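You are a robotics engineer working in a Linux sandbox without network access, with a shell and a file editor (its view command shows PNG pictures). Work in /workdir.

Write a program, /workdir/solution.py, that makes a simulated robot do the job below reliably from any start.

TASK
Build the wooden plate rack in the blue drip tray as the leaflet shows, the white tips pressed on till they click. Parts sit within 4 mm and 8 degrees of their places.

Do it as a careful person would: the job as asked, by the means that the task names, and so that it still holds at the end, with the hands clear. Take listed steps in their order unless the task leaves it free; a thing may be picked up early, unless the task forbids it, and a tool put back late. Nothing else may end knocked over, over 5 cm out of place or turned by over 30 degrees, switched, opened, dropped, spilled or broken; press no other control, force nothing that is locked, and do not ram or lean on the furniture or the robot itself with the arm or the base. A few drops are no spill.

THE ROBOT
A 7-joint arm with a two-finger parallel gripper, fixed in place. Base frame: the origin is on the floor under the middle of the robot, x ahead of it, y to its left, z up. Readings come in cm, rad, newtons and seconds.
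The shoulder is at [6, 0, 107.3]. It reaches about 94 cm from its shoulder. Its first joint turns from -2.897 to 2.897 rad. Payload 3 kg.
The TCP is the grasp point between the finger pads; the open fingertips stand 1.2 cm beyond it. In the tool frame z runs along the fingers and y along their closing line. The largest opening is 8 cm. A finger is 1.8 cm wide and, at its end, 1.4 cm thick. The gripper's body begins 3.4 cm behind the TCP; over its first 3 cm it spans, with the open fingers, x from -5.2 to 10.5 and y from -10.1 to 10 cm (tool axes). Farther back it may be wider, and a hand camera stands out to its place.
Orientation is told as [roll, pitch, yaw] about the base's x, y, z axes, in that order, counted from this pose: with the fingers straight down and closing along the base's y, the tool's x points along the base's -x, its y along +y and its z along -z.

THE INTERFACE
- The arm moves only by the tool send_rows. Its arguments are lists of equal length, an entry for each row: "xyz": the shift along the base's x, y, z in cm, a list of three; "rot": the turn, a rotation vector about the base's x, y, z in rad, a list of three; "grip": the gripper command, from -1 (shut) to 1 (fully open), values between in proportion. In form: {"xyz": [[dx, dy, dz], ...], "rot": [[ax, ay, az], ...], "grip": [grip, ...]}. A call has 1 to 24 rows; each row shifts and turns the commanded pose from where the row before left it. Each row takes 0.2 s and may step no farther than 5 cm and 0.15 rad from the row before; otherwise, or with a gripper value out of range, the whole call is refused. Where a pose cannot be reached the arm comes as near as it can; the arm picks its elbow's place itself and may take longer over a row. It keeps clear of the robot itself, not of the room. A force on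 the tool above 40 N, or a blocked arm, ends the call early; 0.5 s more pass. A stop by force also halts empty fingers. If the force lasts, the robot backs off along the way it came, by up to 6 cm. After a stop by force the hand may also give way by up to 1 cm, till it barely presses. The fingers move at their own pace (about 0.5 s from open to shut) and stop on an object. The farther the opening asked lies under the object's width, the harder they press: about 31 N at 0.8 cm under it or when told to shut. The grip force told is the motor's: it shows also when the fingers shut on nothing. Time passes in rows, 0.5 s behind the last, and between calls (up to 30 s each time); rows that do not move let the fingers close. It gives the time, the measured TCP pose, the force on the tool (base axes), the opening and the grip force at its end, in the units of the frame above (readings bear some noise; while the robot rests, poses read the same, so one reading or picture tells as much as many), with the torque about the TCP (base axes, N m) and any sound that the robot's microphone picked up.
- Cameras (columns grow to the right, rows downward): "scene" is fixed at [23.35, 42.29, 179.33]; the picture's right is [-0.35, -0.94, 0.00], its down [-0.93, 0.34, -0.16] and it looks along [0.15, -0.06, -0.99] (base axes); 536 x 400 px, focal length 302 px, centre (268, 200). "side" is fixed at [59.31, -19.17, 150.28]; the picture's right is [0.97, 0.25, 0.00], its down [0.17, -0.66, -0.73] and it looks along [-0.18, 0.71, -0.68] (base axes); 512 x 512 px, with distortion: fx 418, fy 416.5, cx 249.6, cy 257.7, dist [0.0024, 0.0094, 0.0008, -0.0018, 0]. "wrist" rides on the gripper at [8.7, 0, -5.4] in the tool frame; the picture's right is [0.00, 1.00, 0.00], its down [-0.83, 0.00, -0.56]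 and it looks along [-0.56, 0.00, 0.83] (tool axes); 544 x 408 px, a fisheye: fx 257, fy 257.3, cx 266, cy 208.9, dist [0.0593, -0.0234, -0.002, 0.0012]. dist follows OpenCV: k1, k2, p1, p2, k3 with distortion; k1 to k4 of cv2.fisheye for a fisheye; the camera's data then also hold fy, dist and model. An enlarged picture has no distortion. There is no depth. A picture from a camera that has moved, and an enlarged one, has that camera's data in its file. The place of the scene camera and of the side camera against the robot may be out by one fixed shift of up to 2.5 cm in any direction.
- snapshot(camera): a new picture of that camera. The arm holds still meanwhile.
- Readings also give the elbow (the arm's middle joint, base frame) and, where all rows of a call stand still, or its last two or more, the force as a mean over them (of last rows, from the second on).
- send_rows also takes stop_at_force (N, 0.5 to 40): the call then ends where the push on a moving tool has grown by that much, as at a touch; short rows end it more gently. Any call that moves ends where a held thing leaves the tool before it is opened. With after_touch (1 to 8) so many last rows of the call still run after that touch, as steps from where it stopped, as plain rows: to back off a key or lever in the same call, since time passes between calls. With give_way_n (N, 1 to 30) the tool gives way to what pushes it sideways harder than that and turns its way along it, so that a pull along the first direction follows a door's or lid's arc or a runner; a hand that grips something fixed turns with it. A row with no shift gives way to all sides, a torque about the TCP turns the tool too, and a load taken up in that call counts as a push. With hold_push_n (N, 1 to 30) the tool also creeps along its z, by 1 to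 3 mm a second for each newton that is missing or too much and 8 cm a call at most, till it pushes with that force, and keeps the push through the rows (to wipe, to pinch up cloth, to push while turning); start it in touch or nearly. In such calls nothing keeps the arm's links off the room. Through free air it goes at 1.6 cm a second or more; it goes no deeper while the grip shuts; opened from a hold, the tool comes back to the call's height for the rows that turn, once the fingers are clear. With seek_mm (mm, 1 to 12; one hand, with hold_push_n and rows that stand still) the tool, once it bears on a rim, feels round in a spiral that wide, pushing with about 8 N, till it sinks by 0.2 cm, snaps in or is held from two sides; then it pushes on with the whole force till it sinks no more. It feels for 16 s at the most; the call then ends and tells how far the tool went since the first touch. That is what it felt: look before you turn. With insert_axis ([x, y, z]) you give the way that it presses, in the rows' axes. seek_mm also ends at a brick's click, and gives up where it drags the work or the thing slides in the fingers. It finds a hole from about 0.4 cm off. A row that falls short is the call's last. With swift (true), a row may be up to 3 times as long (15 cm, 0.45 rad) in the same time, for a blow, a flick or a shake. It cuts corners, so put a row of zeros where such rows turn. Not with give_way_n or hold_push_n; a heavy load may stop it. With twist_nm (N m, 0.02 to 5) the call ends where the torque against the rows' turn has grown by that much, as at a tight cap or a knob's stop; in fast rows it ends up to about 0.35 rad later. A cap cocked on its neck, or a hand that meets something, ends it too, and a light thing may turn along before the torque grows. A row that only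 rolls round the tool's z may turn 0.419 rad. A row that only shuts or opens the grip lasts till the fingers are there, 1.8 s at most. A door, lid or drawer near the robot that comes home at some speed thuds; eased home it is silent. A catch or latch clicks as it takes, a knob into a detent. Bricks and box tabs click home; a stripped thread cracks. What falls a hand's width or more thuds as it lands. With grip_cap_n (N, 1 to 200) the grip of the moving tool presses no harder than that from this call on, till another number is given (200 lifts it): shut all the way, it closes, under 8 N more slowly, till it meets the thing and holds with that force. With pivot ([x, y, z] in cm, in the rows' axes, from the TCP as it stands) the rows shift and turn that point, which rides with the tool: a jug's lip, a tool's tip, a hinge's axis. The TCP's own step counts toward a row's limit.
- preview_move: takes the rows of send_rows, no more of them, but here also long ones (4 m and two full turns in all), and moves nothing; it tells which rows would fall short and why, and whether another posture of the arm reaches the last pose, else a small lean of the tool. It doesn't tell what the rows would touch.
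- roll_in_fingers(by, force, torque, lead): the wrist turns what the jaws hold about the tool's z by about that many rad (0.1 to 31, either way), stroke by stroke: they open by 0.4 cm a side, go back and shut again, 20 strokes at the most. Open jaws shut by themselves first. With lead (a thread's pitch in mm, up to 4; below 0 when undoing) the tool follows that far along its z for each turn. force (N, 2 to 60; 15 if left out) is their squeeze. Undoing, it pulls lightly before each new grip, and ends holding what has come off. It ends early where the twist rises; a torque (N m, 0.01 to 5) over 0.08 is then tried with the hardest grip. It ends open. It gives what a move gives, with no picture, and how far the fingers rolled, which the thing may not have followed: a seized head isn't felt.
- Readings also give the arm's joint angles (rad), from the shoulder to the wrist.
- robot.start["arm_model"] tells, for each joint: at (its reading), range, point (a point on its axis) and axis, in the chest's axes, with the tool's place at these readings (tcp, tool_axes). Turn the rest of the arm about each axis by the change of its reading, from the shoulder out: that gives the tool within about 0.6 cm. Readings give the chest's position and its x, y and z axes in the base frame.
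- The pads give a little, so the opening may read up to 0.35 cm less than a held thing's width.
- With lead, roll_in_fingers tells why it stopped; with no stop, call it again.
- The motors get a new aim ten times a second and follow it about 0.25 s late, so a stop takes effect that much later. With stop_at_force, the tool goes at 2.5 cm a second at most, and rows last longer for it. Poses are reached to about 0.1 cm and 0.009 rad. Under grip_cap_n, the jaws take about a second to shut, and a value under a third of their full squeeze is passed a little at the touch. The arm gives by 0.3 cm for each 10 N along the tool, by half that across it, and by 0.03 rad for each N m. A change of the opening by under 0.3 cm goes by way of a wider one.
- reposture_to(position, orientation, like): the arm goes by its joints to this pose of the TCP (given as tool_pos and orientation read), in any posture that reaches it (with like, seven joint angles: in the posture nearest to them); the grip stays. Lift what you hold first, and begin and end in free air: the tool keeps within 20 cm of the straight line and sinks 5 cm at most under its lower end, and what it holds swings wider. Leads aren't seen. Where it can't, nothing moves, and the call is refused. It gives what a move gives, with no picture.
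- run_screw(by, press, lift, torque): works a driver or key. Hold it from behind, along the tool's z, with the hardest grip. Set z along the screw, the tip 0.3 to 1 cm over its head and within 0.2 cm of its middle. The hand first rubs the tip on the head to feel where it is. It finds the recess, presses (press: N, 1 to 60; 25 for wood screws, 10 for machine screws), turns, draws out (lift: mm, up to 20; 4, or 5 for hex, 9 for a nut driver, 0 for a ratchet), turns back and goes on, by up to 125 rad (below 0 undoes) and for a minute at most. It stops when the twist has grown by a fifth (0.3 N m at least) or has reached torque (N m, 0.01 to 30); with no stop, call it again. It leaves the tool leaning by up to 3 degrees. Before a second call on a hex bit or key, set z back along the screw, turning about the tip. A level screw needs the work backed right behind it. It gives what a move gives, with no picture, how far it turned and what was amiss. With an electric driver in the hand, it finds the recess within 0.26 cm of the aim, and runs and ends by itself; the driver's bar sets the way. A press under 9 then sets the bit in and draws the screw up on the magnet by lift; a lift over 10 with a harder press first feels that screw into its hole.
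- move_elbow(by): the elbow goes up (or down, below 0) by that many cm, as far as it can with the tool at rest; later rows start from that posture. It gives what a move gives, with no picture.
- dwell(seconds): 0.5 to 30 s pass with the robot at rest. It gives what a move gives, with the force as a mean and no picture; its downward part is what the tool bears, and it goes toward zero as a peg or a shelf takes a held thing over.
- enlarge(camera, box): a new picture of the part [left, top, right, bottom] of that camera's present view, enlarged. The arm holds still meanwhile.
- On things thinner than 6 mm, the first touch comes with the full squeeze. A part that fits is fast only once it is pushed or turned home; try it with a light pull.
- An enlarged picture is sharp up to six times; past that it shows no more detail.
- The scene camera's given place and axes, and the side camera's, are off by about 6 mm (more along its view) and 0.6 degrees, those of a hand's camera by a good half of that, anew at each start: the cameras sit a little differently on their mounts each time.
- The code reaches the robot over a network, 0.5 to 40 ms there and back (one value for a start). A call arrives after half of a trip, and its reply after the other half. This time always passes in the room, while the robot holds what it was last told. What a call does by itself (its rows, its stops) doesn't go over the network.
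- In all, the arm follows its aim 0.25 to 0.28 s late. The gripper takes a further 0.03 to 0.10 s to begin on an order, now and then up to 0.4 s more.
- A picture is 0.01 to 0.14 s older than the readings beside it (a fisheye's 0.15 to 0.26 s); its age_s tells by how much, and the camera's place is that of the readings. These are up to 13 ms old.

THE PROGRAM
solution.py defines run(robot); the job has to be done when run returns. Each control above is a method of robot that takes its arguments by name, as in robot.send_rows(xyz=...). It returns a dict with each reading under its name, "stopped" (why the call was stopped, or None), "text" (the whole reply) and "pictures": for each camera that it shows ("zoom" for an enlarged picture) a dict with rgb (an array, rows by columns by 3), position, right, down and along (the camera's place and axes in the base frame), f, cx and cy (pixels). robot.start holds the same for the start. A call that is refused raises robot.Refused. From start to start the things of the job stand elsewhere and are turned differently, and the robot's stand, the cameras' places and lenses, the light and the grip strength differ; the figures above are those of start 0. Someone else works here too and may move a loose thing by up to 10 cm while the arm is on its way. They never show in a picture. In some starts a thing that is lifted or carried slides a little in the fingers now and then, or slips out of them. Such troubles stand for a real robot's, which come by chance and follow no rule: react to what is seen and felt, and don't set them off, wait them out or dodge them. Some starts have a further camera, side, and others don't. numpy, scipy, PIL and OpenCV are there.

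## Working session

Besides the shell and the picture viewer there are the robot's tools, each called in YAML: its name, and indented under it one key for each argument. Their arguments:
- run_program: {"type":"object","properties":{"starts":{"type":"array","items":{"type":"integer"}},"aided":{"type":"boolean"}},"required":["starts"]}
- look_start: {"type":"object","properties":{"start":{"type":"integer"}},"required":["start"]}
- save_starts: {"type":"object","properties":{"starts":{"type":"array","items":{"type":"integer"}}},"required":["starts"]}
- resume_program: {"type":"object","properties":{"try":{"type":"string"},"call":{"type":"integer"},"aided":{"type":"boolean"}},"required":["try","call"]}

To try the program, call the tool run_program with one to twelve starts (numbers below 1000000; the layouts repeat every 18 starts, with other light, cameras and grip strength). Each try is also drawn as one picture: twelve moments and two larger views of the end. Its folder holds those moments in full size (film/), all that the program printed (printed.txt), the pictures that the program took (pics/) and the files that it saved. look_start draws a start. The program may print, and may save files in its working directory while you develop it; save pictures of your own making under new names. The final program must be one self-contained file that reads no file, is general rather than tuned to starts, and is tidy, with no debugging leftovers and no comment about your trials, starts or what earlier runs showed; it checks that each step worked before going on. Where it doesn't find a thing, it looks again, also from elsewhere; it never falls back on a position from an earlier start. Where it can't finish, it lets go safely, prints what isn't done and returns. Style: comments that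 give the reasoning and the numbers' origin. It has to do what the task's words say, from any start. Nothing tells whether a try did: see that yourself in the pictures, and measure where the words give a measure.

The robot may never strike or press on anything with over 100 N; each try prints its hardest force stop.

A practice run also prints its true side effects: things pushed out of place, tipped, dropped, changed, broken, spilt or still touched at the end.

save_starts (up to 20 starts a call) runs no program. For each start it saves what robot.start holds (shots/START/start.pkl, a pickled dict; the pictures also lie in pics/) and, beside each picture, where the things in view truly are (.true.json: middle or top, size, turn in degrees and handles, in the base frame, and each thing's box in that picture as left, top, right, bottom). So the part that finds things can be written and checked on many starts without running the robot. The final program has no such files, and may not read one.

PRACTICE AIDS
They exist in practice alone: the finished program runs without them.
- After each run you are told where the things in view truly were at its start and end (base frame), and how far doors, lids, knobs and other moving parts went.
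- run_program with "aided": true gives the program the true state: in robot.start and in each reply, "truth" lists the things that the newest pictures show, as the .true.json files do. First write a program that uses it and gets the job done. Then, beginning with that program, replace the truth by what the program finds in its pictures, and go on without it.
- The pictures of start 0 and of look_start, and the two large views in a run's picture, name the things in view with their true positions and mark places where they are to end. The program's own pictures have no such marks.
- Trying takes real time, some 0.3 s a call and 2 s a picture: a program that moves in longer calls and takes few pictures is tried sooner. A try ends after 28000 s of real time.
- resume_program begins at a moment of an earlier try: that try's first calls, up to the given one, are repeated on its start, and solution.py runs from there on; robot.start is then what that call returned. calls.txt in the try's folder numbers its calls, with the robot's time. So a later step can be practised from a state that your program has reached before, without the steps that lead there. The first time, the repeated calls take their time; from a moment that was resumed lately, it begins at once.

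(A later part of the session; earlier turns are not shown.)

```bash
cd /workdir && ls runs/031_start124 && ls runs/031_start124/pics | wc -l && head -5 runs/031_start124/calls.txt && sed -n 270,330p runs/031_start124/calls.txt | cut -c1-220
```

```text
calls.txt
film
film.png
pics
printed.txt
solution.py
258
1 3.0 s send_rows
2 3.0 s snapshot
3 5.8 s send_rows
4 5.8 s snapshot
5 9.8 s send_rows
270 540.6 s send_rows
271 540.6 s snapshot
272 541.5 s send_rows
273 544.7 s send_rows
274 544.7 s snapshot
275 545.7 s send_rows
276 547.7 s send_rows
277 549.0 s send_rows
278 550.1 s send_rows
279 555.0 s send_rows
280 555.1 s snapshot
281 556.2 s send_rows
282 560.8 s send_rows
283 560.8 s enlarge
284 561.8 s send_rows
285 563.5 s send_rows
286 567.2 s send_rows
287 568.1 s send_rows
288 570.0 s send_rows
289 570.1 s snapshot
290 575.0 s send_rows
291 575.0 s snapshot
292 575.9 s send_rows
293 579.1 s send_rows
294 579.1 s snapshot
295 580.1 s send_rows
296 581.0 s send_rows
297 582.9 s send_rows
298 584.5 s send_rows
299 585.6 s send_rows
300 590.6 s send_rows
301 590.7 s snapshot
302 591.8 s send_rows
303 596.4 s send_rows
304 596.4 s enlarge
305 597.4 s send_rows
306 598.8 s send_rows
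307 599.8 s send_rows
308 601.4 s send_rows
309 604.5 s send_rows
310 606.8 s send_rows
311 608.5 s send_rows
312 608.5 s enlarge
313 609.5 s send_rows
314 611.3 s send_rows
315 612.3 s send_rows
316 613.9 s send_rows
317 617.0 s send_rows
318 618.9 s send_rows
319 620.6 s send_rows
320 620.6 s enlarge
321 621.8 s send_rows
322 623.5 s send_rows
323 625.0 s send_rows
324 628.2 s send_rows
325 630.2 s send_rows
326 632.3 s send_rows
327 636.4 s send_rows
328 636.5 s snapshot
329 637.4 s send_rows
330 642.8 s send_rows
```

View /workdir/runs/031_start124/film.png

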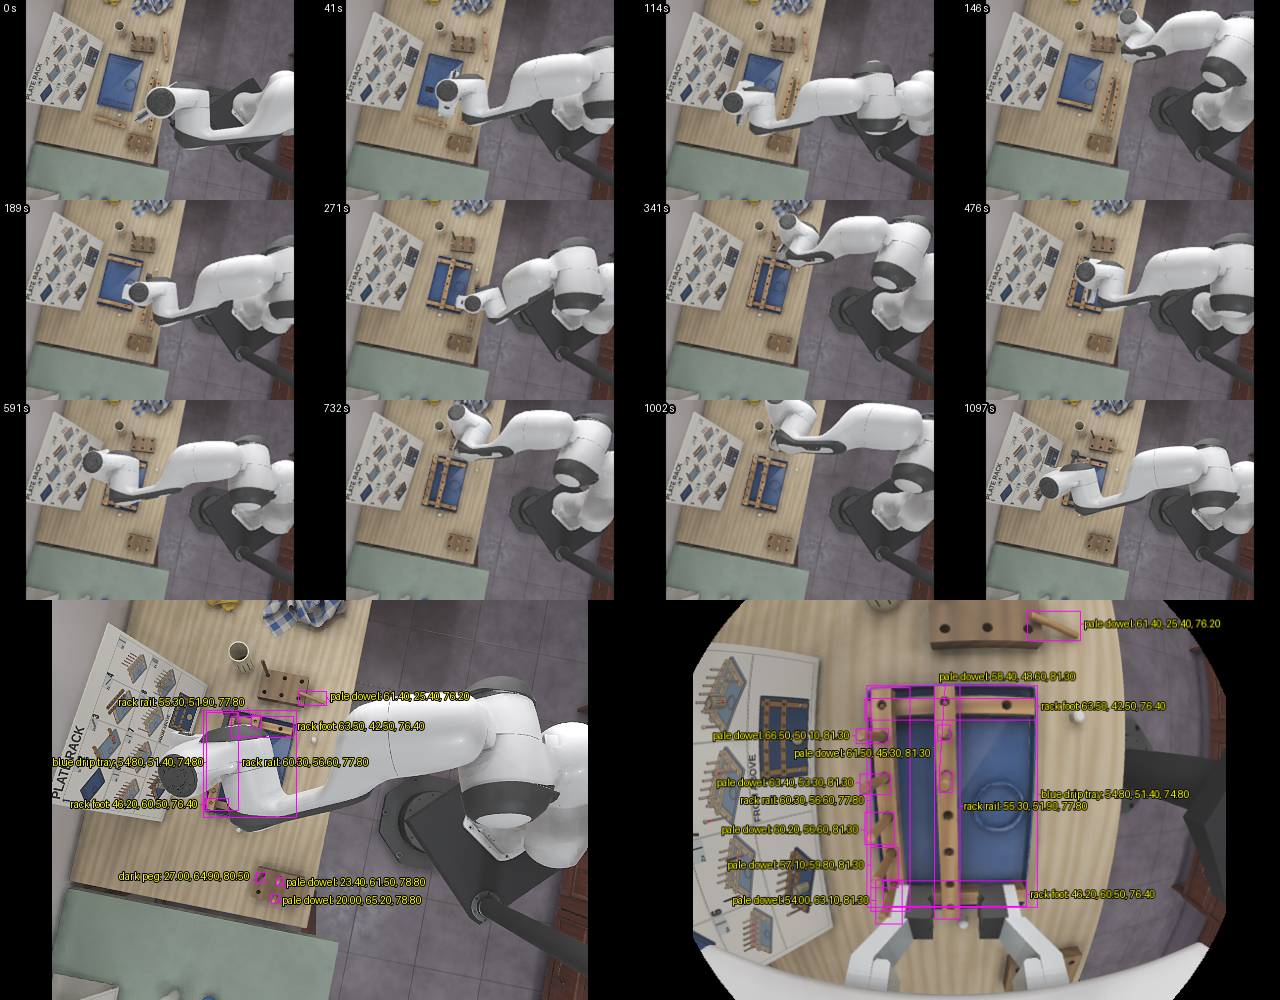

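```bash
cd /workdir && cat mont.py; ls runs/031_start124/pics | grep -n zoom | sed -n 14,40p | tr '\n' ' '; ls runs/031_start124/pics | tail -100 | tr '\n' ' '
```

```text
import sys,cv2,numpy as np
def mont(files,out,cols=3,size=None):
    ims=[cv2.imread(f) if isinstance(f,str) else f for f in files]
    if size: ims=[cv2.resize(i,None,fx=size/max(i.shape[:2]),fy=size/max(i.shape[:2]),interpolation=cv2.INTER_AREA) for i in ims]
    h=max(i.shape[0] for i in ims); w=max(i.shape[1] for i in ims)
    cols=min(cols,len(ims))
    rows=(len(ims)+cols-1)//cols
    o=np.zeros((rows*h,cols*w,3),np.uint8)
    for k,i in enumerate(ims):
        i=i.copy()
        if isinstance(files[k],str): cv2.putText(i,files[k].split('/')[-1][:-4],(4,14),0,0.5,(0,0,255),1)
        o[k//cols*h:k//cols*h+i.shape[0],k%cols*w:k%cols*w+i.shape[1]]=i
    cv2.imwrite(out,o)
if __name__=='__main__':
    mont(sys.argv[4:],sys.argv[1],int(sys.argv[2]),int(sys.argv[3]))
84:167_zoom.png 93:189_zoom.json 94:189_zoom.png 103:212_zoom.json 104:212_zoom.png 113:234_zoom.json 114:234_zoom.png 123:256_zoom.json 124:256_zoom.png 139:297_zoom.json 140:297_zoom.png 149:320_zoom.json 150:320_zoom.png 159:342_zoom.json 160:342_zoom.png 161:350_zoom.json 162:350_zoom.png 163:358_zoom.json 164:358_zoom.png 167:370_zoom.json 168:370_zoom.png 169:379_zoom.json 170:379_zoom.png 171:386_zoom.json 172:386_zoom.png 175:398_zoom.json 176:398_zoom.png 342_zoom.json 342_zoom.png 350_zoom.json 350_zoom.png 358_zoom.json 358_zoom.png 367_wrist.json 367_wrist.png 370_zoom.json 370_zoom.png 379_zoom.json 379_zoom.png 386_zoom.json 386_zoom.png 394_wrist.json 394_wrist.png 398_zoom.json 398_zoom.png 403_zoom.json 403_zoom.png 409_zoom.json 409_zoom.png 417_wrist.json 417_wrist.png 421_zoom.json 421_zoom.png 426_zoom.json 426_zoom.png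 431_zoom.json 431_zoom.png 437_wrist.json 437_wrist.png 441_zoom.json 441_zoom.png 446_zoom.json 446_zoom.png 451_zoom.json 451_zoom.png 458_wrist.json 458_wrist.png 461_zoom.json 461_zoom.png 467_zoom.json 467_zoom.png 472_zoom.json 472_zoom.png 477_wrist.json 477_wrist.png 480_zoom.json 480_zoom.png 486_zoom.json 486_zoom.png 493_zoom.json 493_zoom.png 501_wrist.json 501_wrist.png 504_zoom.json 504_zoom.png 509_zoom.json 509_zoom.png 517_zoom.json 517_zoom.png 523_wrist.json 523_wrist.png 526_zoom.json 526_zoom.png 532_zoom.json 532_zoom.png 539_zoom.json 539_zoom.png 545_wrist.json 545_wrist.png 548_zoom.json 548_zoom.png 553_zoom.json 553_zoom.png 559_zoom.json 559_zoom.png 566_wrist.json 566_wrist.png 569_zoom.json 569_zoom.png 575_zoom.json 575_zoom.png 582_zoom.json 582_zoom.png 589_wrist.json 589_wrist.png 592_zoom.json 592_zoom.png 598_zoom.json 598_zoom.png 604_zoom.json 604_zoom.png 612_wrist.json 612_wrist.png 614_wrist.json 614_wrist.png 616_wrist.json 616_wrist.png 
```

```bash
cd /workdir/runs/031_start124/pics && ls | grep png | sed -n 70,80p | tr '\n' ' '; python3 /workdir/mont.py /workdir/m.png 4 380 320_zoom.png $(ls | grep png | awk '$0>"325" && $0<"400"')
```

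```text
297_zoom.png 305_wrist.png 307_wrist.png 310_wrist.png 316_wrist.png 320_zoom.png 326_wrist.png 328_wrist.png 331_wrist.png 339_wrist.png 342_zoom.png 
```

View /workdir/m.png

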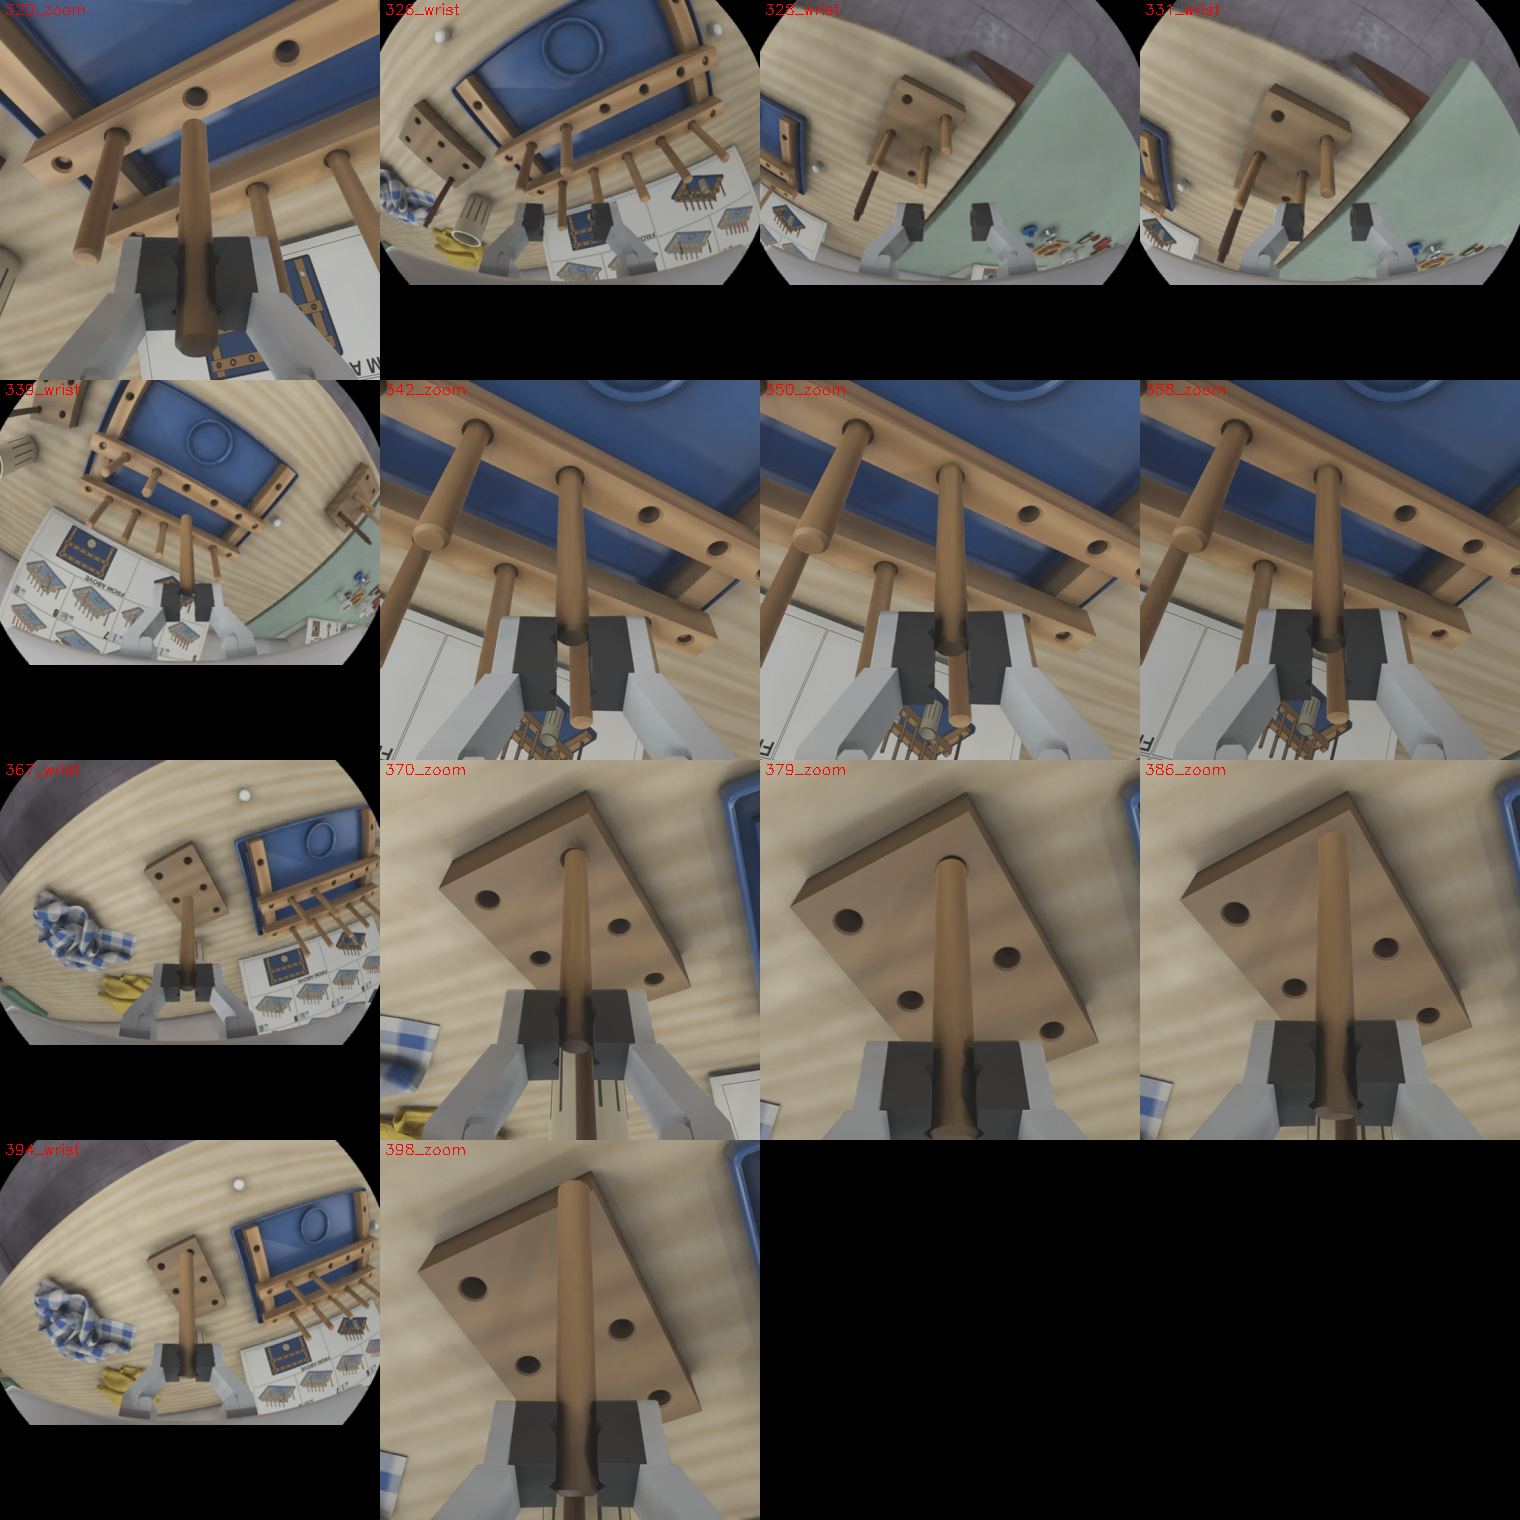

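```bash
cd /workdir/runs/031_start126/pics && ls | grep png | tail -22 | tr '\n' ' '; python3 /workdir/mont.py /workdir/m.png 4 380 $(ls | grep png | tail -20 | head -16); tail -45 ../calls.txt | tr '\n' ';'
```

```text
060_wrist.png 063_wrist.png 067_wrist.png 075_wrist.png 080_wrist.png 088_wrist.png 090_wrist.png 095_wrist.png 107_wrist.png 109_wrist.png 111_wrist.png 115_zoom.png 117_zoom.png 119_zoom.png 122_wrist.png 126_wrist.png 134_wrist.png 137_wrist.png 145_wrist.png 160_wrist.png 162_wrist.png 164_wrist.png 90 220.6 s send_rows;91 220.6 s snapshot;92 238.7 s send_rows;93 244.1 s send_rows;94 244.1 s enlarge;95 247.4 s send_rows;96 247.4 s enlarge;97 250.8 s send_rows;98 250.8 s enlarge;99 274.7 s send_rows;100 274.7 s snapshot;101 277.0 s send_rows;102 282.3 s send_rows;103 283.5 s send_rows;104 283.5 s snapshot;105 285.9 s send_rows;106 286.8 s send_rows;107 288.3 s send_rows;108 289.6 s send_rows;109 290.8 s send_rows;110 294.3 s send_rows;111 294.3 s snapshot;112 295.3 s send_rows;113 300.0 s send_rows;114 300.0 s snapshot;115 301.1 s send_rows;116 302.8 s send_rows;117 303.7 s send_rows;118 307.1 s send_rows;119 308.2 s send_rows;120 310.5 s send_rows;121 310.5 s snapshot;122 341.8 s send_rows;123 373.1 s send_rows;124 404.4 s send_rows;125 435.8 s send_rows;126 467.1 s send_rows;127 498.4 s send_rows;128 503.8 s send_rows;129 504.7 s send_rows;130 504.7 s snapshot;131 508.1 s send_rows;132 508.1 s snapshot;133 511.5 s send_rows;134 511.5 s snapshot;
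```

View /workdir/m.png

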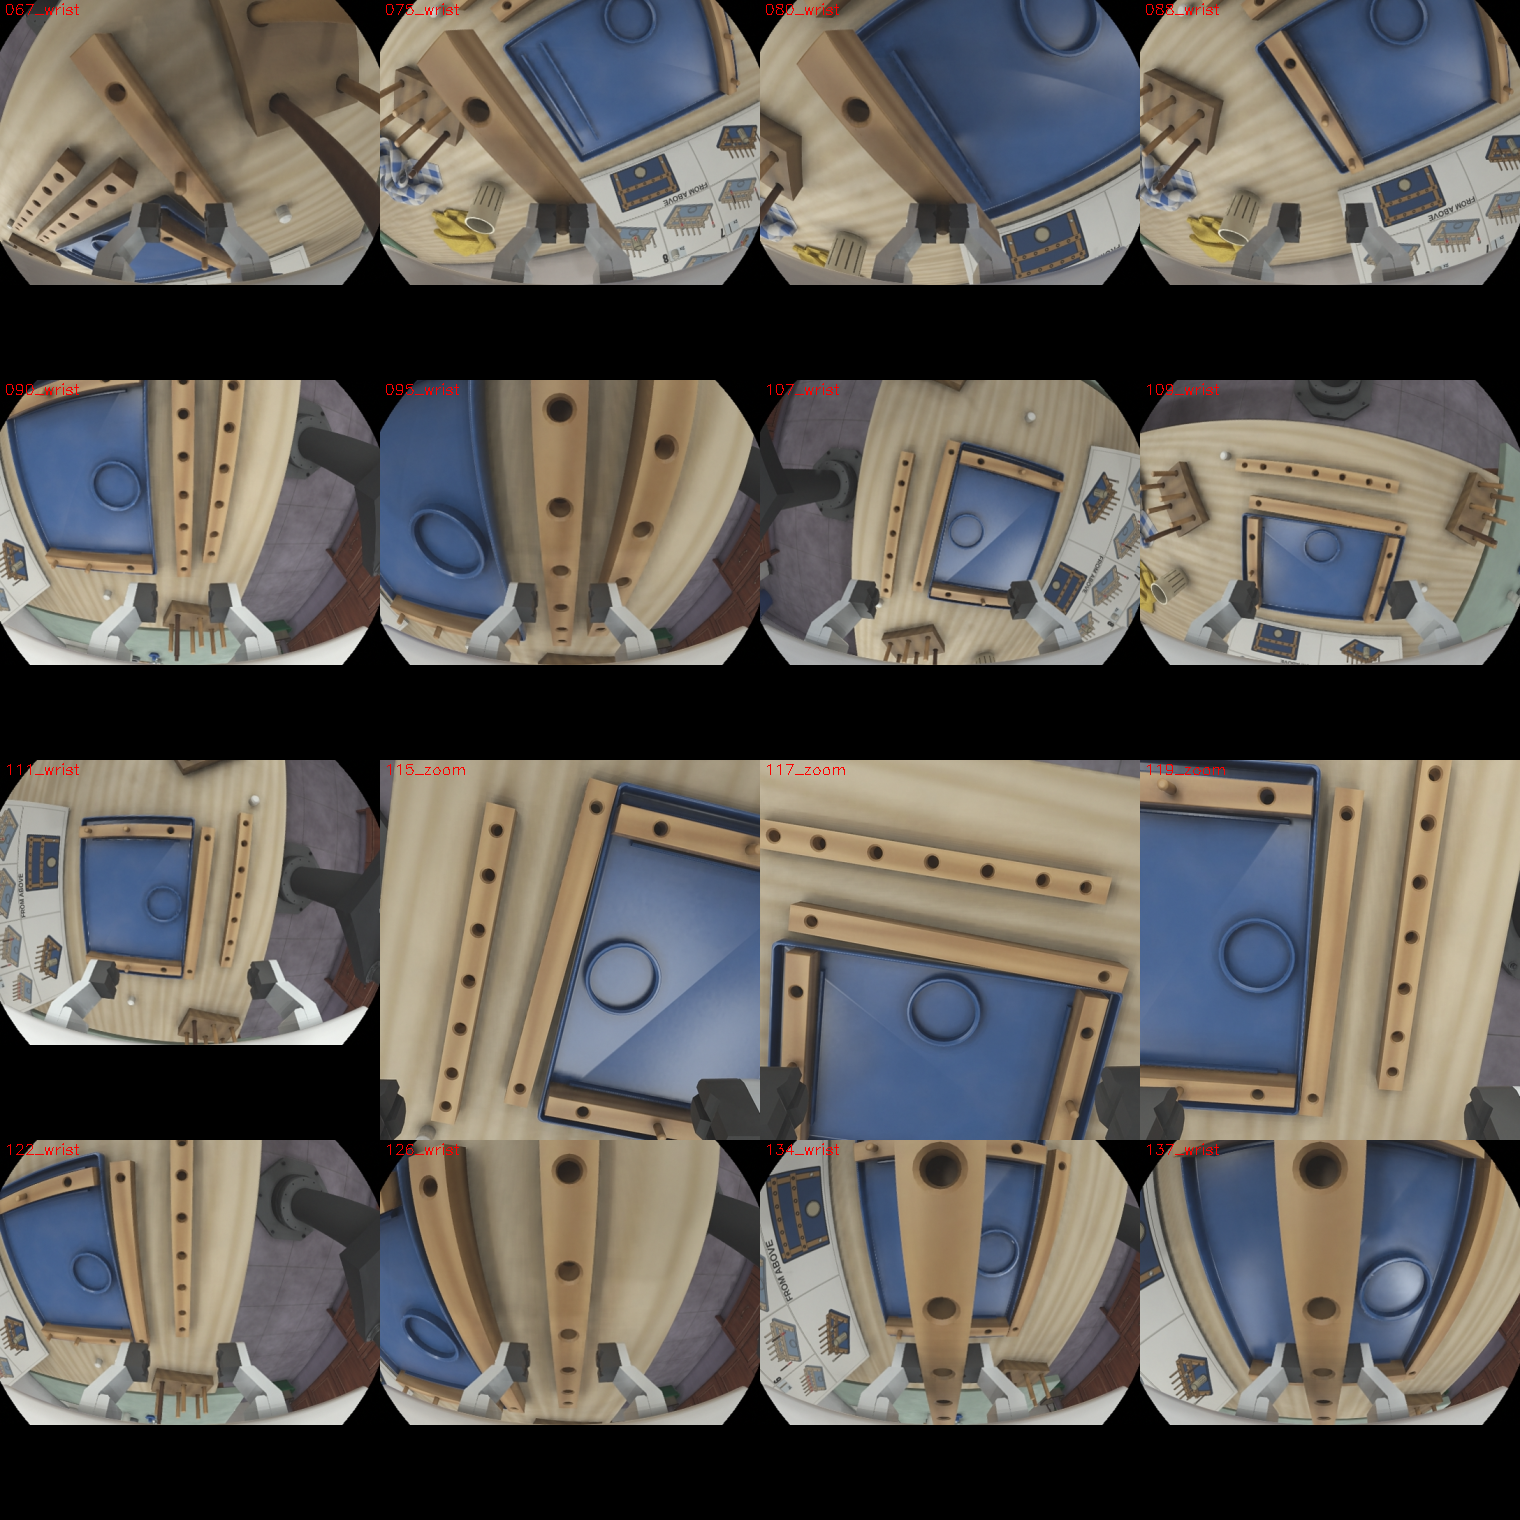

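```bash
cd /workdir/runs/031_start129/pics && ls | grep png | sed -n 10,30p | tr '\n' ' '; python3 /workdir/mont.py /workdir/m.png 4 400 $(ls | grep png | sed -n 15,26p); sed -n 24,70p ../calls.txt | tr '\n' ';'
```

```text
018_zoom.png 020_zoom.png 023_zoom.png 025_zoom.png 028_zoom.png 030_zoom.png 033_wrist.png 037_wrist.png 044_wrist.png 049_wrist.png 057_wrist.png 060_wrist.png 064_wrist.png 074_wrist.png 078_wrist.png 085_wrist.png 090_wrist.png 098_wrist.png 100_wrist.png 105_wrist.png 111_wrist.png 24 91.1 s enlarge;25 95.4 s send_rows;26 95.5 s snapshot;27 99.2 s send_rows;28 104.4 s send_rows;29 104.4 s snapshot;30 109.2 s send_rows;31 110.7 s send_rows;32 111.8 s send_rows;33 117.2 s send_rows;34 117.2 s snapshot;35 118.3 s send_rows;36 123.7 s send_rows;37 124.6 s send_rows;38 124.7 s snapshot;39 125.7 s send_rows;40 127.5 s send_rows;41 128.4 s send_rows;42 131.3 s send_rows;43 132.4 s send_rows;44 134.8 s send_rows;45 134.8 s snapshot;46 143.2 s send_rows;47 143.2 s snapshot;48 147.0 s send_rows;49 152.1 s send_rows;50 152.1 s snapshot;51 156.1 s send_rows;52 157.0 s send_rows;53 158.6 s send_rows;54 159.9 s send_rows;55 160.7 s send_rows;56 161.7 s send_rows;57 164.0 s send_rows;58 165.8 s send_rows;59 165.8 s snapshot;60 169.3 s send_rows;61 174.5 s send_rows;62 174.5 s snapshot;63 178.3 s send_rows;64 179.8 s send_rows;65 181.3 s send_rows;66 182.5 s send_rows;67 185.8 s send_rows;68 185.9 s snapshot;69 186.8 s send_rows;70 192.2 s send_rows;
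```

View /workdir/m.png

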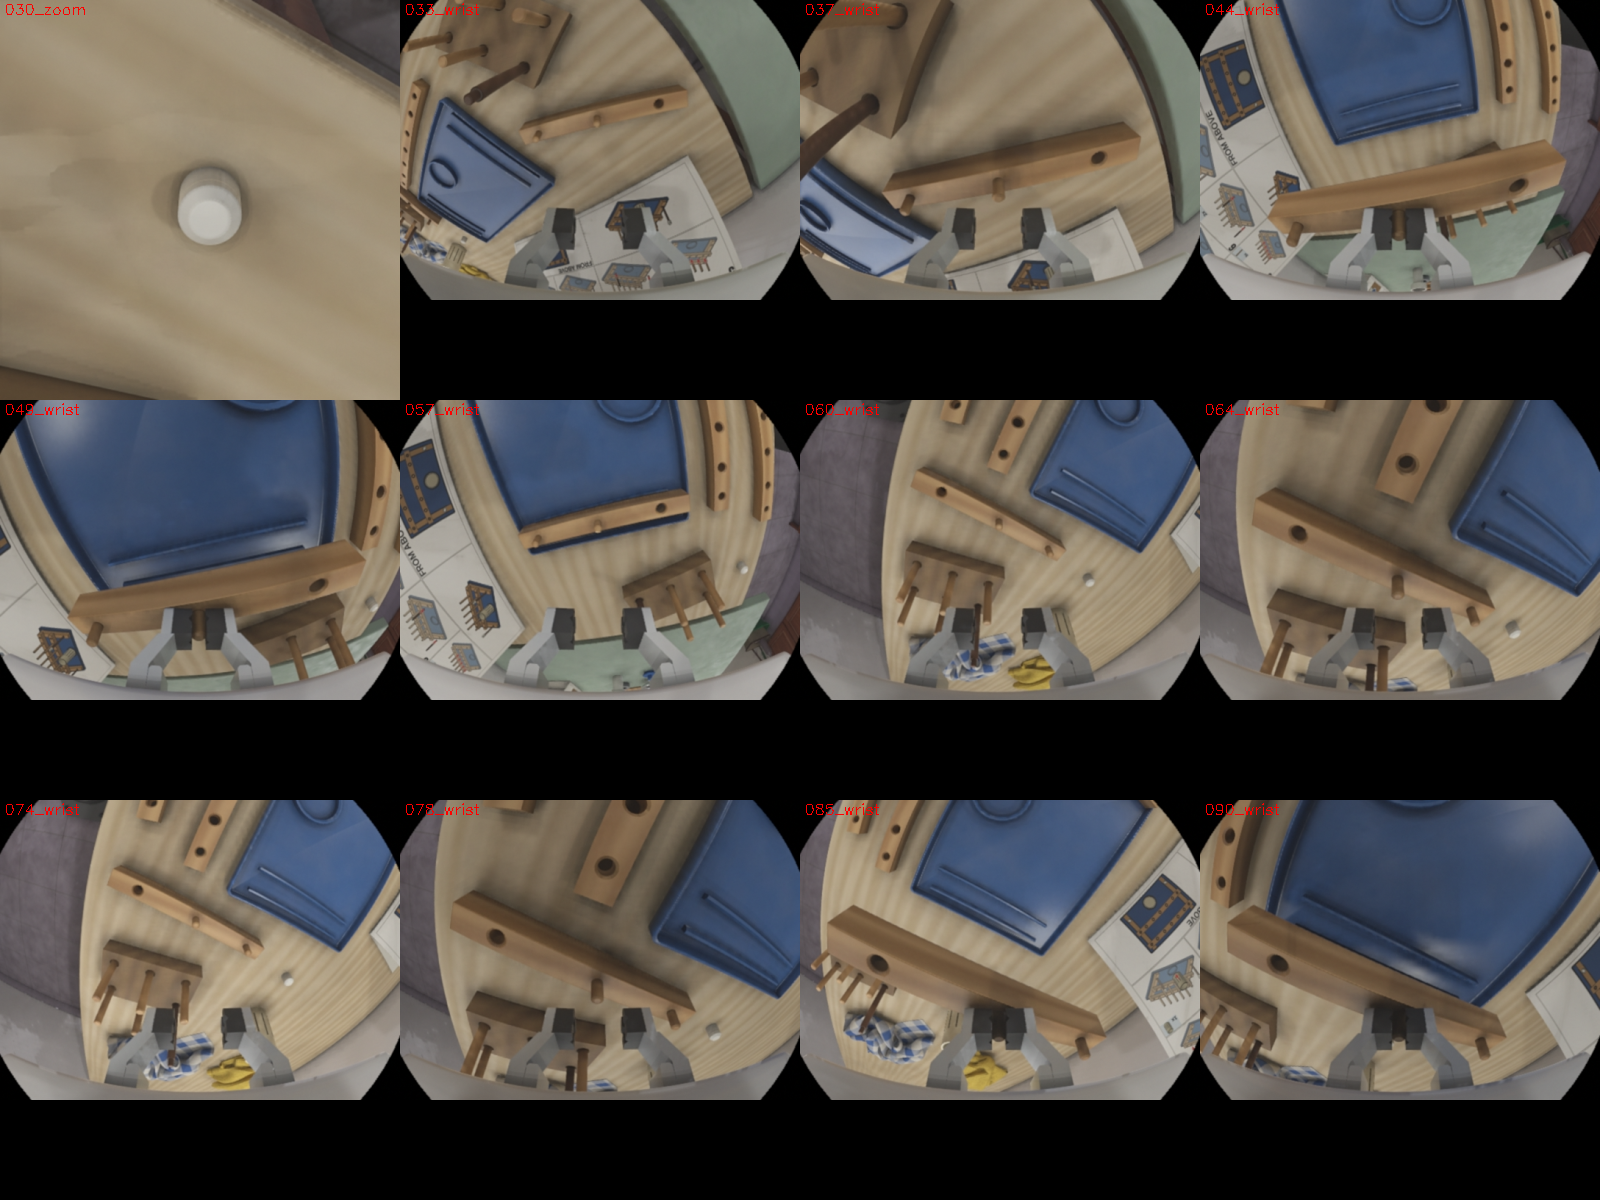

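```bash
cd /workdir && cat src/*.py dbg.py > solution.py && cat dbg.py
```

```text
import time, pickle, traceback, os
np.set_printoptions(precision=2,suppress=True,linewidth=250)
def _f(x):
    if isinstance(x,(float,np.floating)): return f'{x:.2f}'
    if isinstance(x,np.ndarray): return '['+' '.join(f'{v:.3f}' if abs(v)<.1 else f'{v:.2f}' for v in x.ravel())+']'
    if isinstance(x,(list,tuple)): return '('+' '.join(_f(v) for v in x)+')'
    return str(x)
LOG=open('notes.txt','w')
def note(*a): LOG.write(f'{Spy.n:3d} '+' '.join(_f(x) for x in a)+'\n'); LOG.flush()
class Spy:
    n=0; views=[]; job=None; recs=[]; truth={}
    def __init__(s,r): s.r=r; s.start=r.start; s.Refused=r.Refused
    def flush(s):
        for n,v in Spy.views:
            sc=Spy.job.scene; im=np.ascontiguousarray(v.picture['rgb'][:,:,::-1]).copy()
            for t in sc.things:
                P,_=visible_edges(t,v,sc.things)
                for u,w in v.project(t.pose(P)): cv2.circle(im,(int(round(u*16)),int(round(w*16))),8,(0,0,255),-1,cv2.LINE_AA,4)
            cv2.imwrite(f'o{n:04d}.jpg',im)
            Spy.recs.append((n,v.picture,v.tool.p,v.opening,(sc.mount.told.p,sc.mount.told.R,sc.mount.true.p,sc.mount.true.R),[(t.kind,t.pose.p,t.pose.R,sc.things.index(t.home) if t.home in sc.things else -1) for t in sc.things],sc.things.index(sc.arm.held) if sc.arm.held in sc.things else -1))
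        Spy.views=[]
    def __getattr__(s,k):
        f=getattr(s.r,k)
        def g(**kw):
            if k not in('snapshot','enlarge'): s.flush()
            Spy.n+=1; r=f(**kw)
            if r.get('stopped') and 'as much as was asked' not in r['stopped']: note('   stopped:',r['stopped'],r['width'],r['tool_pos'])
            if r.get('truth') is not None and k in('snapshot','enlarge'): Spy.truth[Spy.n]=r['truth']
            extra=set(r)-{'stopped','text','clock','tool_pos','orientation','contact_force','torque','width','grasp_force','joint angles','elbow','pictures','chest position','chest axes','mean force','truth'}
            extra={x for x in extra if not x.startswith(('joints allow','stopped in row'))} if k not in('snapshot','enlarge') else 0
            if extra: note('   extra',{k:r[k] for k in extra})
            return r
        return g
_vi=View.__init__
def _init(s,*a,**k):
    _vi(s,*a,**k)
    if s.mount and Spy.n: Spy.views.append((Spy.n,s))
View.__init__=_init
def run(robot):
    t0=time.time(); spy=Spy(robot); job=Spy.job=Job(spy)
    try: print('missing',job.work())
    except Exception: traceback.print_exc(limit=-3,file=LOG); print(traceback.format_exc(limit=-1))
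    spy.flush(); pickle.dump(Spy.truth,open('truth.pkl','wb')); pickle.dump(Spy.recs,open('recs.pkl','wb')); LOG.flush()
    print('done',sum(p.part is not None for p in job.places),'real',round(time.time()-t0),'cpu',round(time.process_time()))
```

run_program:
  starts: [124,126,129]

```text
start 124: the program ran to its end; ended at 891 s after 473 calls; force stops 0; side effects: none; picture: runs/032_start124/film.png
truly, at the start (base frame, cm): blue drip tray middle [56.7, 53.3, 74.8], turned -47.0 degrees; rack foot middle [41.4, 70.7, 76.0], turned -50.0 degrees; rack rail middle [35.0, 44.1, 75.0], turned 136.0 degrees; pale dowel middle [16.3, 61.8, 78.8], turned -47.0 degrees; pale dowel middle [19.7, 58.1, 78.8], turned -47.0 degrees; pale dowel middle [20.0, 65.2, 78.8], turned -47.0 degrees; pale dowel middle [23.4, 61.5, 78.8], turned -47.0 degrees; pale dowel middle [23.6, 68.6, 78.8], turned -47.0 degrees; dark peg middle [27.0, 64.9, 80.5], turned -47.0 degrees; rack foot middle [60.9, 19.2, 76.0], turned 61.0 degrees; rack rail middle [40.0, 45.7, 75.0], turned -47.0 degrees; pale dowel middle [62.8, 27.9, 78.8], turned -40.0 degrees; pale dowel middle [66.6, 24.7, 78.8], turned -40.0 degrees; pale dowel middle [66.0, 31.7, 78.8], turned -40.0 degrees; pale dowel middle [69.8, 28.5, 78.8], turned -40.0 degrees; pale dowel middle [69.2, 35.6, 78.8], turned -40.0 degrees
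truly, at the end (base frame, cm): blue drip tray middle [54.9, 51.4, 74.8], turned -46.0 degrees; rack foot middle [46.2, 60.4, 76.4], turned -46.0 degrees; rack rail middle [60.2, 56.6, 77.8], turned 134.0 degrees; pale dowel middle [55.3, 51.7, 81.3], turned -47.0 degrees; pale dowel middle [54.0, 63.1, 81.3], turned -46.0 degrees; pale dowel middle [52.2, 55.0, 81.3], turned -107.0 degrees; pale dowel middle [49.0, 58.2, 81.3], turned 179.0 degrees; pale dowel middle [58.4, 48.5, 81.3], turned -136.0 degrees; dark peg middle [41.5, 55.9, 80.8], turned -61.0 degrees; rack foot middle [63.6, 42.4, 76.4], turned -46.0 degrees; rack rail middle [55.3, 51.7, 77.8], turned -46.0 degrees; pale dowel middle [63.3, 53.4, 81.3], turned -45.0 degrees; pale dowel middle [57.1, 59.9, 81.3], turned 14.0 degrees; pale dowel middle [60.2, 56.6, 81.3], turned -106.0 degrees; pale dowel middle [61.5, 45.2, 81.3], turned 149.0 degrees; pale dowel middle [66.5, 50.1, 81.3], turned -106.0 degrees
missing []
done 19 real 2002 cpu 145

start 126: the program ran to its end; ended at 893 s after 486 calls; force stops 0; side effects: none; picture: runs/032_start126/film.png
truly, at the start (base frame, cm): blue drip tray middle [51.6, 58.1, 74.8], turned -45.0 degrees; rack foot middle [28.5, 62.3, 76.0], turned -52.0 degrees; rack rail middle [40.3, 42.9, 75.0], turned -45.0 degrees; pale dowel middle [11.4, 67.1, 78.8], turned -61.0 degrees; pale dowel middle [13.9, 62.7, 78.8], turned -61.0 degrees; pale dowel middle [15.8, 69.5, 78.8], turned -61.0 degrees; pale dowel middle [18.2, 65.1, 78.8], turned -61.0 degrees; pale dowel middle [20.2, 71.9, 78.8], turned -61.0 degrees; dark peg middle [22.6, 67.6, 80.5], turned -61.0 degrees; rack foot middle [66.6, 45.9, 76.0], turned -38.0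 degrees; rack rail middle [41.0, 48.5, 75.0], turned -43.0 degrees; pale dowel middle [61.8, 24.2, 78.8], turned -14.0 degrees; pale dowel middle [66.6, 23.0, 78.8], turned -14.0 degrees; pale dowel middle [63.0, 29.0, 78.8], turned -14.0 degrees; pale dowel middle [67.8, 27.9, 78.8], turned -14.0 degrees; pale dowel middle [64.2, 33.9, 78.8], turned -14.0 degrees
truly, at the end (base frame, cm): blue drip tray middle [49.8, 56.2, 74.8], turned -44.0 degrees; rack foot middle [58.8, 47.5, 76.4], turned -44.0 degrees; rack rail middle [54.9, 61.6, 77.8], turned -44.0 degrees; pale dowel middle [46.8, 59.6, 81.3], turned -44.0 degrees; pale dowel middle [51.7, 64.7, 81.3], turned -74.0 degrees; pale dowel middle [48.5, 67.8, 81.3], turned 31.0 degrees; pale dowel middle [50.1, 56.5, 81.3], turned -179.0 degrees; pale dowel middle [54.9, 61.6, 81.3], turned -134.0 degrees; dark peg middle [36.3, 60.1, 80.8], turned -74.0 degrees; rack foot middle [40.8, 64.8, 76.4], turned -44.0 degrees; rack rail middle [50.1, 56.5, 77.8], turned -44.0 degrees; pale dowel middle [58.1, 58.5, 81.3], turned -13.0 degrees; pale dowel middle [53.3, 53.4, 81.3], turned 46.0 degrees; pale dowel middle [56.6, 50.2, 81.3], turned 1.0 degrees; pale dowel middle [43.6, 62.8, 81.3], turned 136.0 degrees; pale dowel middle [61.4, 55.3, 81.3], turned -104.0 degrees
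missing []
done 19 real 2060 cpu 147

start 129: the program ran to its end; ended at 857 s after 452 calls; force stops 0; side effects: none; picture: runs/032_start129/film.png
truly, at the start (base frame, cm): blue drip tray middle [53.4, 47.0, 74.8], turned -44.0 degrees; rack foot middle [38.6, 71.5, 76.0], turned -165.0 degrees; rack rail middle [35.8, 33.7, 75.0], turned -39.0 degrees; pale dowel middle [23.7, 57.4, 78.8], turned -29.0 degrees; pale dowel middle [28.1, 55.0, 78.8], turned -29.0 degrees; pale dowel middle [26.1, 61.7, 78.8], turned -29.0 degrees; pale dowel middle [30.5, 59.3, 78.8], turned -29.0 degrees; pale dowel middle [28.6, 66.1, 78.8], turned -29.0 degrees; dark peg middle [32.9, 63.7, 80.5], turned -29.0 degrees; rack foot middle [58.0, 24.6, 76.0], turned -52.0 degrees; rack rail middle [43.0, 36.8, 75.0], turned -44.0 degrees; pale dowel middle [59.9, 12.8, 78.8], turned -42.0 degrees; pale dowel middle [63.6, 9.4, 78.8], turned -42.0 degrees; pale dowel middle [63.2, 16.5, 78.8], turned -42.0 degrees; pale dowel middle [66.9, 13.1, 78.8], turned -42.0 degrees; pale dowel middle [66.5, 20.2, 78.8], turned -42.0 degrees
truly, at the end (base frame, cm): blue drip tray middle [53.4, 47.0, 74.8], turned -44.0 degrees; rack foot middle [44.5, 55.9, 76.4], turned -44.0 degrees; rack rail middle [58.6, 52.5, 77.8], turned -45.0 degrees; pale dowel middle [55.4, 55.6, 81.3], turned -30.0 degrees; pale dowel middle [52.2, 58.8, 81.3], turned -74.0 degrees; pale dowel middle [47.3, 53.8, 81.3], turned -135.0 degrees; pale dowel middle [50.5, 50.6, 81.3], turned -179.0 degrees; pale dowel middle [58.6, 52.5, 81.3], turned -134.0 degrees; dark peg middle [40.0, 51.2, 80.8], turned -30.0 degrees; rack foot middle [62.3, 38.4, 76.4], turned -44.0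 degrees; rack rail middle [53.7, 47.5, 77.8], turned -44.0 degrees; pale dowel middle [65.0, 46.2, 81.3], turned -44.0 degrees; pale dowel middle [56.9, 44.3, 81.3], turned -29.0 degrees; pale dowel middle [53.7, 47.5, 81.3], turned -164.0 degrees; pale dowel middle [60.2, 41.2, 81.3], turned 136.0 degrees; pale dowel middle [61.8, 49.4, 81.3], turned -134.0 degrees
missing []
done 19 real 1933 cpu 135
```

```bash
cd /workdir && grep -n "pick foot\|grip \|touch\|near " runs/032_start129/notes.txt | head -12; echo; grep -h "pick foot" -A3 runs/026_*/notes.txt runs/032_*/notes.txt | grep " grip " | cut -c1-100 | head -40
```

```text
19: 26 pick foot [0.000 0.50 3.75] [0.002 0.000 0.000] 2.60 1.95 -1.14
22: 29 near [0.003 -0.020 0.000] -0.00
23: 32 grip 0.73 28.80 (0.10 -0.30 0.30) [0.041 0.069 0.061]
34: 47 pick foot [0.000 0.50 3.75] [-0.38 0.000 0.000] 2.60 21.90 -0.83
37: 50 near [0.021 0.004 0.000] -0.00
38: 53 grip 0.73 28.80 (0.20 -0.90 0.20) [0.085 -0.090 0.001]
52: 71 near [-0.071 -0.029 0.000] -0.00
53: 75 grip 2.15 30.00 (-0.90 -0.30 0.60) [-0.055 0.023 0.011]
67: 92 near [-0.064 -0.018 0.000] -0.00
68: 96 grip 2.19 28.90 (-1.10 0.40 0.00) [-0.026 0.064 0.061]
82:116 near [-0.023 0.031 -0.000] -0.00
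83:121 grip 0.90 29.20 (-0.10 -0.10 0.90) [0.026 0.045 -0.009]
```

```bash
cd /workdir && cat runs/031_start124/pics/342_zoom.json | tr -d ' \n'; echo; cat runs/031_start124/pics/339_wrist.json | tr -d ' \n'; echo; tail -8 lab.py; grep -h " seat " runs/026_*/notes.txt runs/032_*/notes.txt | wc -l; grep -h " seat dowel" runs/032_start124/notes.txt | cut -c1-150
```

```text
{"position":[52.97,43.48,93.41],"right":[-0.9595,0.2816,0.0058],"down":[0.2368,0.7952,0.5582],"along":[0.1526,0.5369,-0.8297],"f":539.2,"cx":270.5,"cy":159.6,"age_s":0.176}
{"position":[52.94,43.56,101.35],"right":[-0.9595,0.2819,-0.0029],"down":[0.2327,0.7978,0.5562],"along":[0.1591,0.5331,-0.831],"f":257.0,"cx":266.0,"cy":208.9,"fy":257.3,"dist":[0.0593,-0.0234,-0.002,0.0012],"model":"fisheye","age_s":0.179}
    for n,pic,p,op,(a,b,c,d),T,h in pickle.load(open(glob.glob(f'/workdir/runs/{run}/recs.pkl')[0],'rb')):
        m=Mount.__new__(Mount); m.told=Pose(a,b); m.true=Pose(c,d); m.doubt=.2
        K=[Thing(k,Pose(q,R)) for k,q,R,_ in T]
        for t,x in zip(K,T):
            if x[3]>=0: t.settle_on(K[x[3]])
        out[n]=(View(pic,m,p,op),K,K[h] if h>=0 else None)
    return out
for D in (SOLIDS,CIRCLES,CHAMFERS): D['stray']=D['dowel']
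290
142 seat dowel ((0.91 [0.052 -0.022 -0.028] 0.01) (0.91 [0.052 -0.022 -0.028] 0.01)) 56.00
162 seat dowel ((0.93 [0.13 0.007 0.015] 0.01) (0.93 [0.13 0.007 0.015] 0.01)) 50.00
183 seat dowel ((0.71 [0.019 -0.008 0.010] 0.00) (0.84 [0.048 -0.009 0.49] 0.00)) 64.00
203 seat dowel ((0.93 [0.069 -0.016 -0.003] 0.00) (0.93 [0.069 -0.016 -0.003] 0.00)) 62.00
225 seat dowel ((0.92 [0.074 -0.023 -0.001] 0.00) (0.92 [0.074 -0.023 -0.001] 0.00)) 64.00
261 seat dowel ((0.85 [0.085 -0.024 -0.016] 0.00) (0.85 [0.085 -0.024 -0.016] 0.00)) 62.00
281 seat dowel ((0.90 [0.023 -0.001 -0.035] -0.00) (0.90 [0.023 -0.001 -0.035] -0.00)) 52.00
300 seat dowel ((0.82 [0.080 0.010 -0.038] 0.01) (0.82 [0.080 0.010 -0.038] 0.01)) 64.00
325 seat dowel ((0.83 [0.083 -0.004 -0.027] 0.00) (0.83 [0.083 -0.004 -0.027] 0.00)) 56.00
347 seat dowel ((0.83 [0.077 -0.020 0.003] 0.00) (0.83 [0.077 -0.020 0.003] 0.00)) 62.00
```

```bash
cd /workdir && python3 - <<'EOF'
import glob,re
import numpy as np
rows=[]
for f in sorted(glob.glob('runs/0[12][0-9]_*/notes.txt')+glob.glob('runs/03*/notes.txt')):
    if int(f.split('/')[1][:3])<18: continue
    last=None
    for l in open(f):
        w=l.split()
        if len(w)>2 and w[1]=='pick': last=l
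        if len(w)>2 and w[1]=='grip' and last:
            v=[float(x) for x in re.findall(r'-?\d+\.\d+',l)]; p=[float(x) for x in re.findall(r'-?\d+\.\d+',last)]
            rows.append((last.split()[2],p[2],p[4],v[0],np.linalg.norm(v[2:5]),v[4],v[7],f.split('/')[1]))
for kind in ('foot','rail','dowel','peg','tip','cup'):
    R=[r for r in rows if r[0]==kind]
    F=np.array([r[4] for r in R]); dz=np.array([r[6] for r in R])
    print(kind,len(R),'force pct',np.percentile(F,[50,90,99,100]).round(1),'dz',np.percentile(dz,[0,5,50,95,100]).round(2))
print([r for r in rows if r[0]=='foot' and r[4]>4])
R=[r for r in rows if r[0]=='foot' and r[3]<1]; print(len(R))
EOF
grep -h " seat " runs/0[123]*/notes.txt | python3 -c "
import sys,re,numpy as np
o={}
for l in sys.stdin:
    v=[float(x) for x in re.findall(r'-?\d+\.\d+',l)]
    if len(v)>=10: o.setdefault(l.split()[2],[]).append((v[8],v[9],v[5]))
for k,a in o.items():
    a=np.array(a); print(k,len(a),'slides',np.sort(a[np.abs(a[:,0])>.25,0]).round(2),'turns',np.sort(a[np.abs(a[:,1])>.05,1]).round(2),'share pct',np.percentile(a[:,2],[0,1,5,50]).round(2))
"
```

```text
foot 116 force pct [0.8 1.3 3.1 4. ] dz [-0.16 -0.08  0.01  0.09  0.13]
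rail 127 force pct [0.8 1.2 2.5 4. ] dz [-0.12 -0.1   0.    0.08  0.12]
dowel 433 force pct [0.8 1.3 2.2 2.7] dz [-0.18 -0.11 -0.01  0.09  0.19]
peg 84 force pct [0.7 1.2 1.5 1.7] dz [-0.21 -0.13 -0.01  0.09  0.14]
tip 81 force pct [0.7 1.2 1.5 1.7] dz [-0.2  -0.1   0.    0.08  0.16]
cup 65 force pct [0.8 1.6 2.7 2.8] dz [-0.19 -0.1  -0.01  0.08  0.12]
[('foot', 2.62, 0.0, 1.94, np.float64(4.012480529547776), 3.6, -0.041, '018_start45')]
80
foot 152 slides [0.31 0.32 0.53 0.57 0.58 0.8  0.82 0.83] turns [-0.07] share pct [-0.01 -0.    0.13  0.77]
rail 169 slides [0.34 0.36] turns [] share pct [0.   0.   0.32 0.77]
dowel 578 slides [-0.26  0.26  0.27  0.27  0.3   0.3   0.31  0.32  0.33  0.34  0.34  0.34
  0.36  0.36  0.38  0.38  0.41  0.43  0.44  0.47  0.49  0.57  0.57  0.8 ] turns [-0.15 -0.07] share pct [-0.01  0.    0.67  0.85]
peg 141 slides [-0.55 -0.41  0.28  0.3   0.3   0.32  0.36  0.36  0.57  0.61  0.62  0.77] turns [] share pct [0.51 0.52 0.57 0.79]
tip 95 slides [0.38 0.47 0.88 0.96 0.97 1.09] turns [0.16] share pct [0.28 0.28 0.44 0.64]
cup 62 slides [-0.26  0.26  0.34  0.35  0.35  0.35  0.35  0.36  0.36  0.37  0.41  0.43
  0.51  0.55] turns [0.07 0.08 0.09] share pct [0.42 0.44 0.53 0.77]
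```

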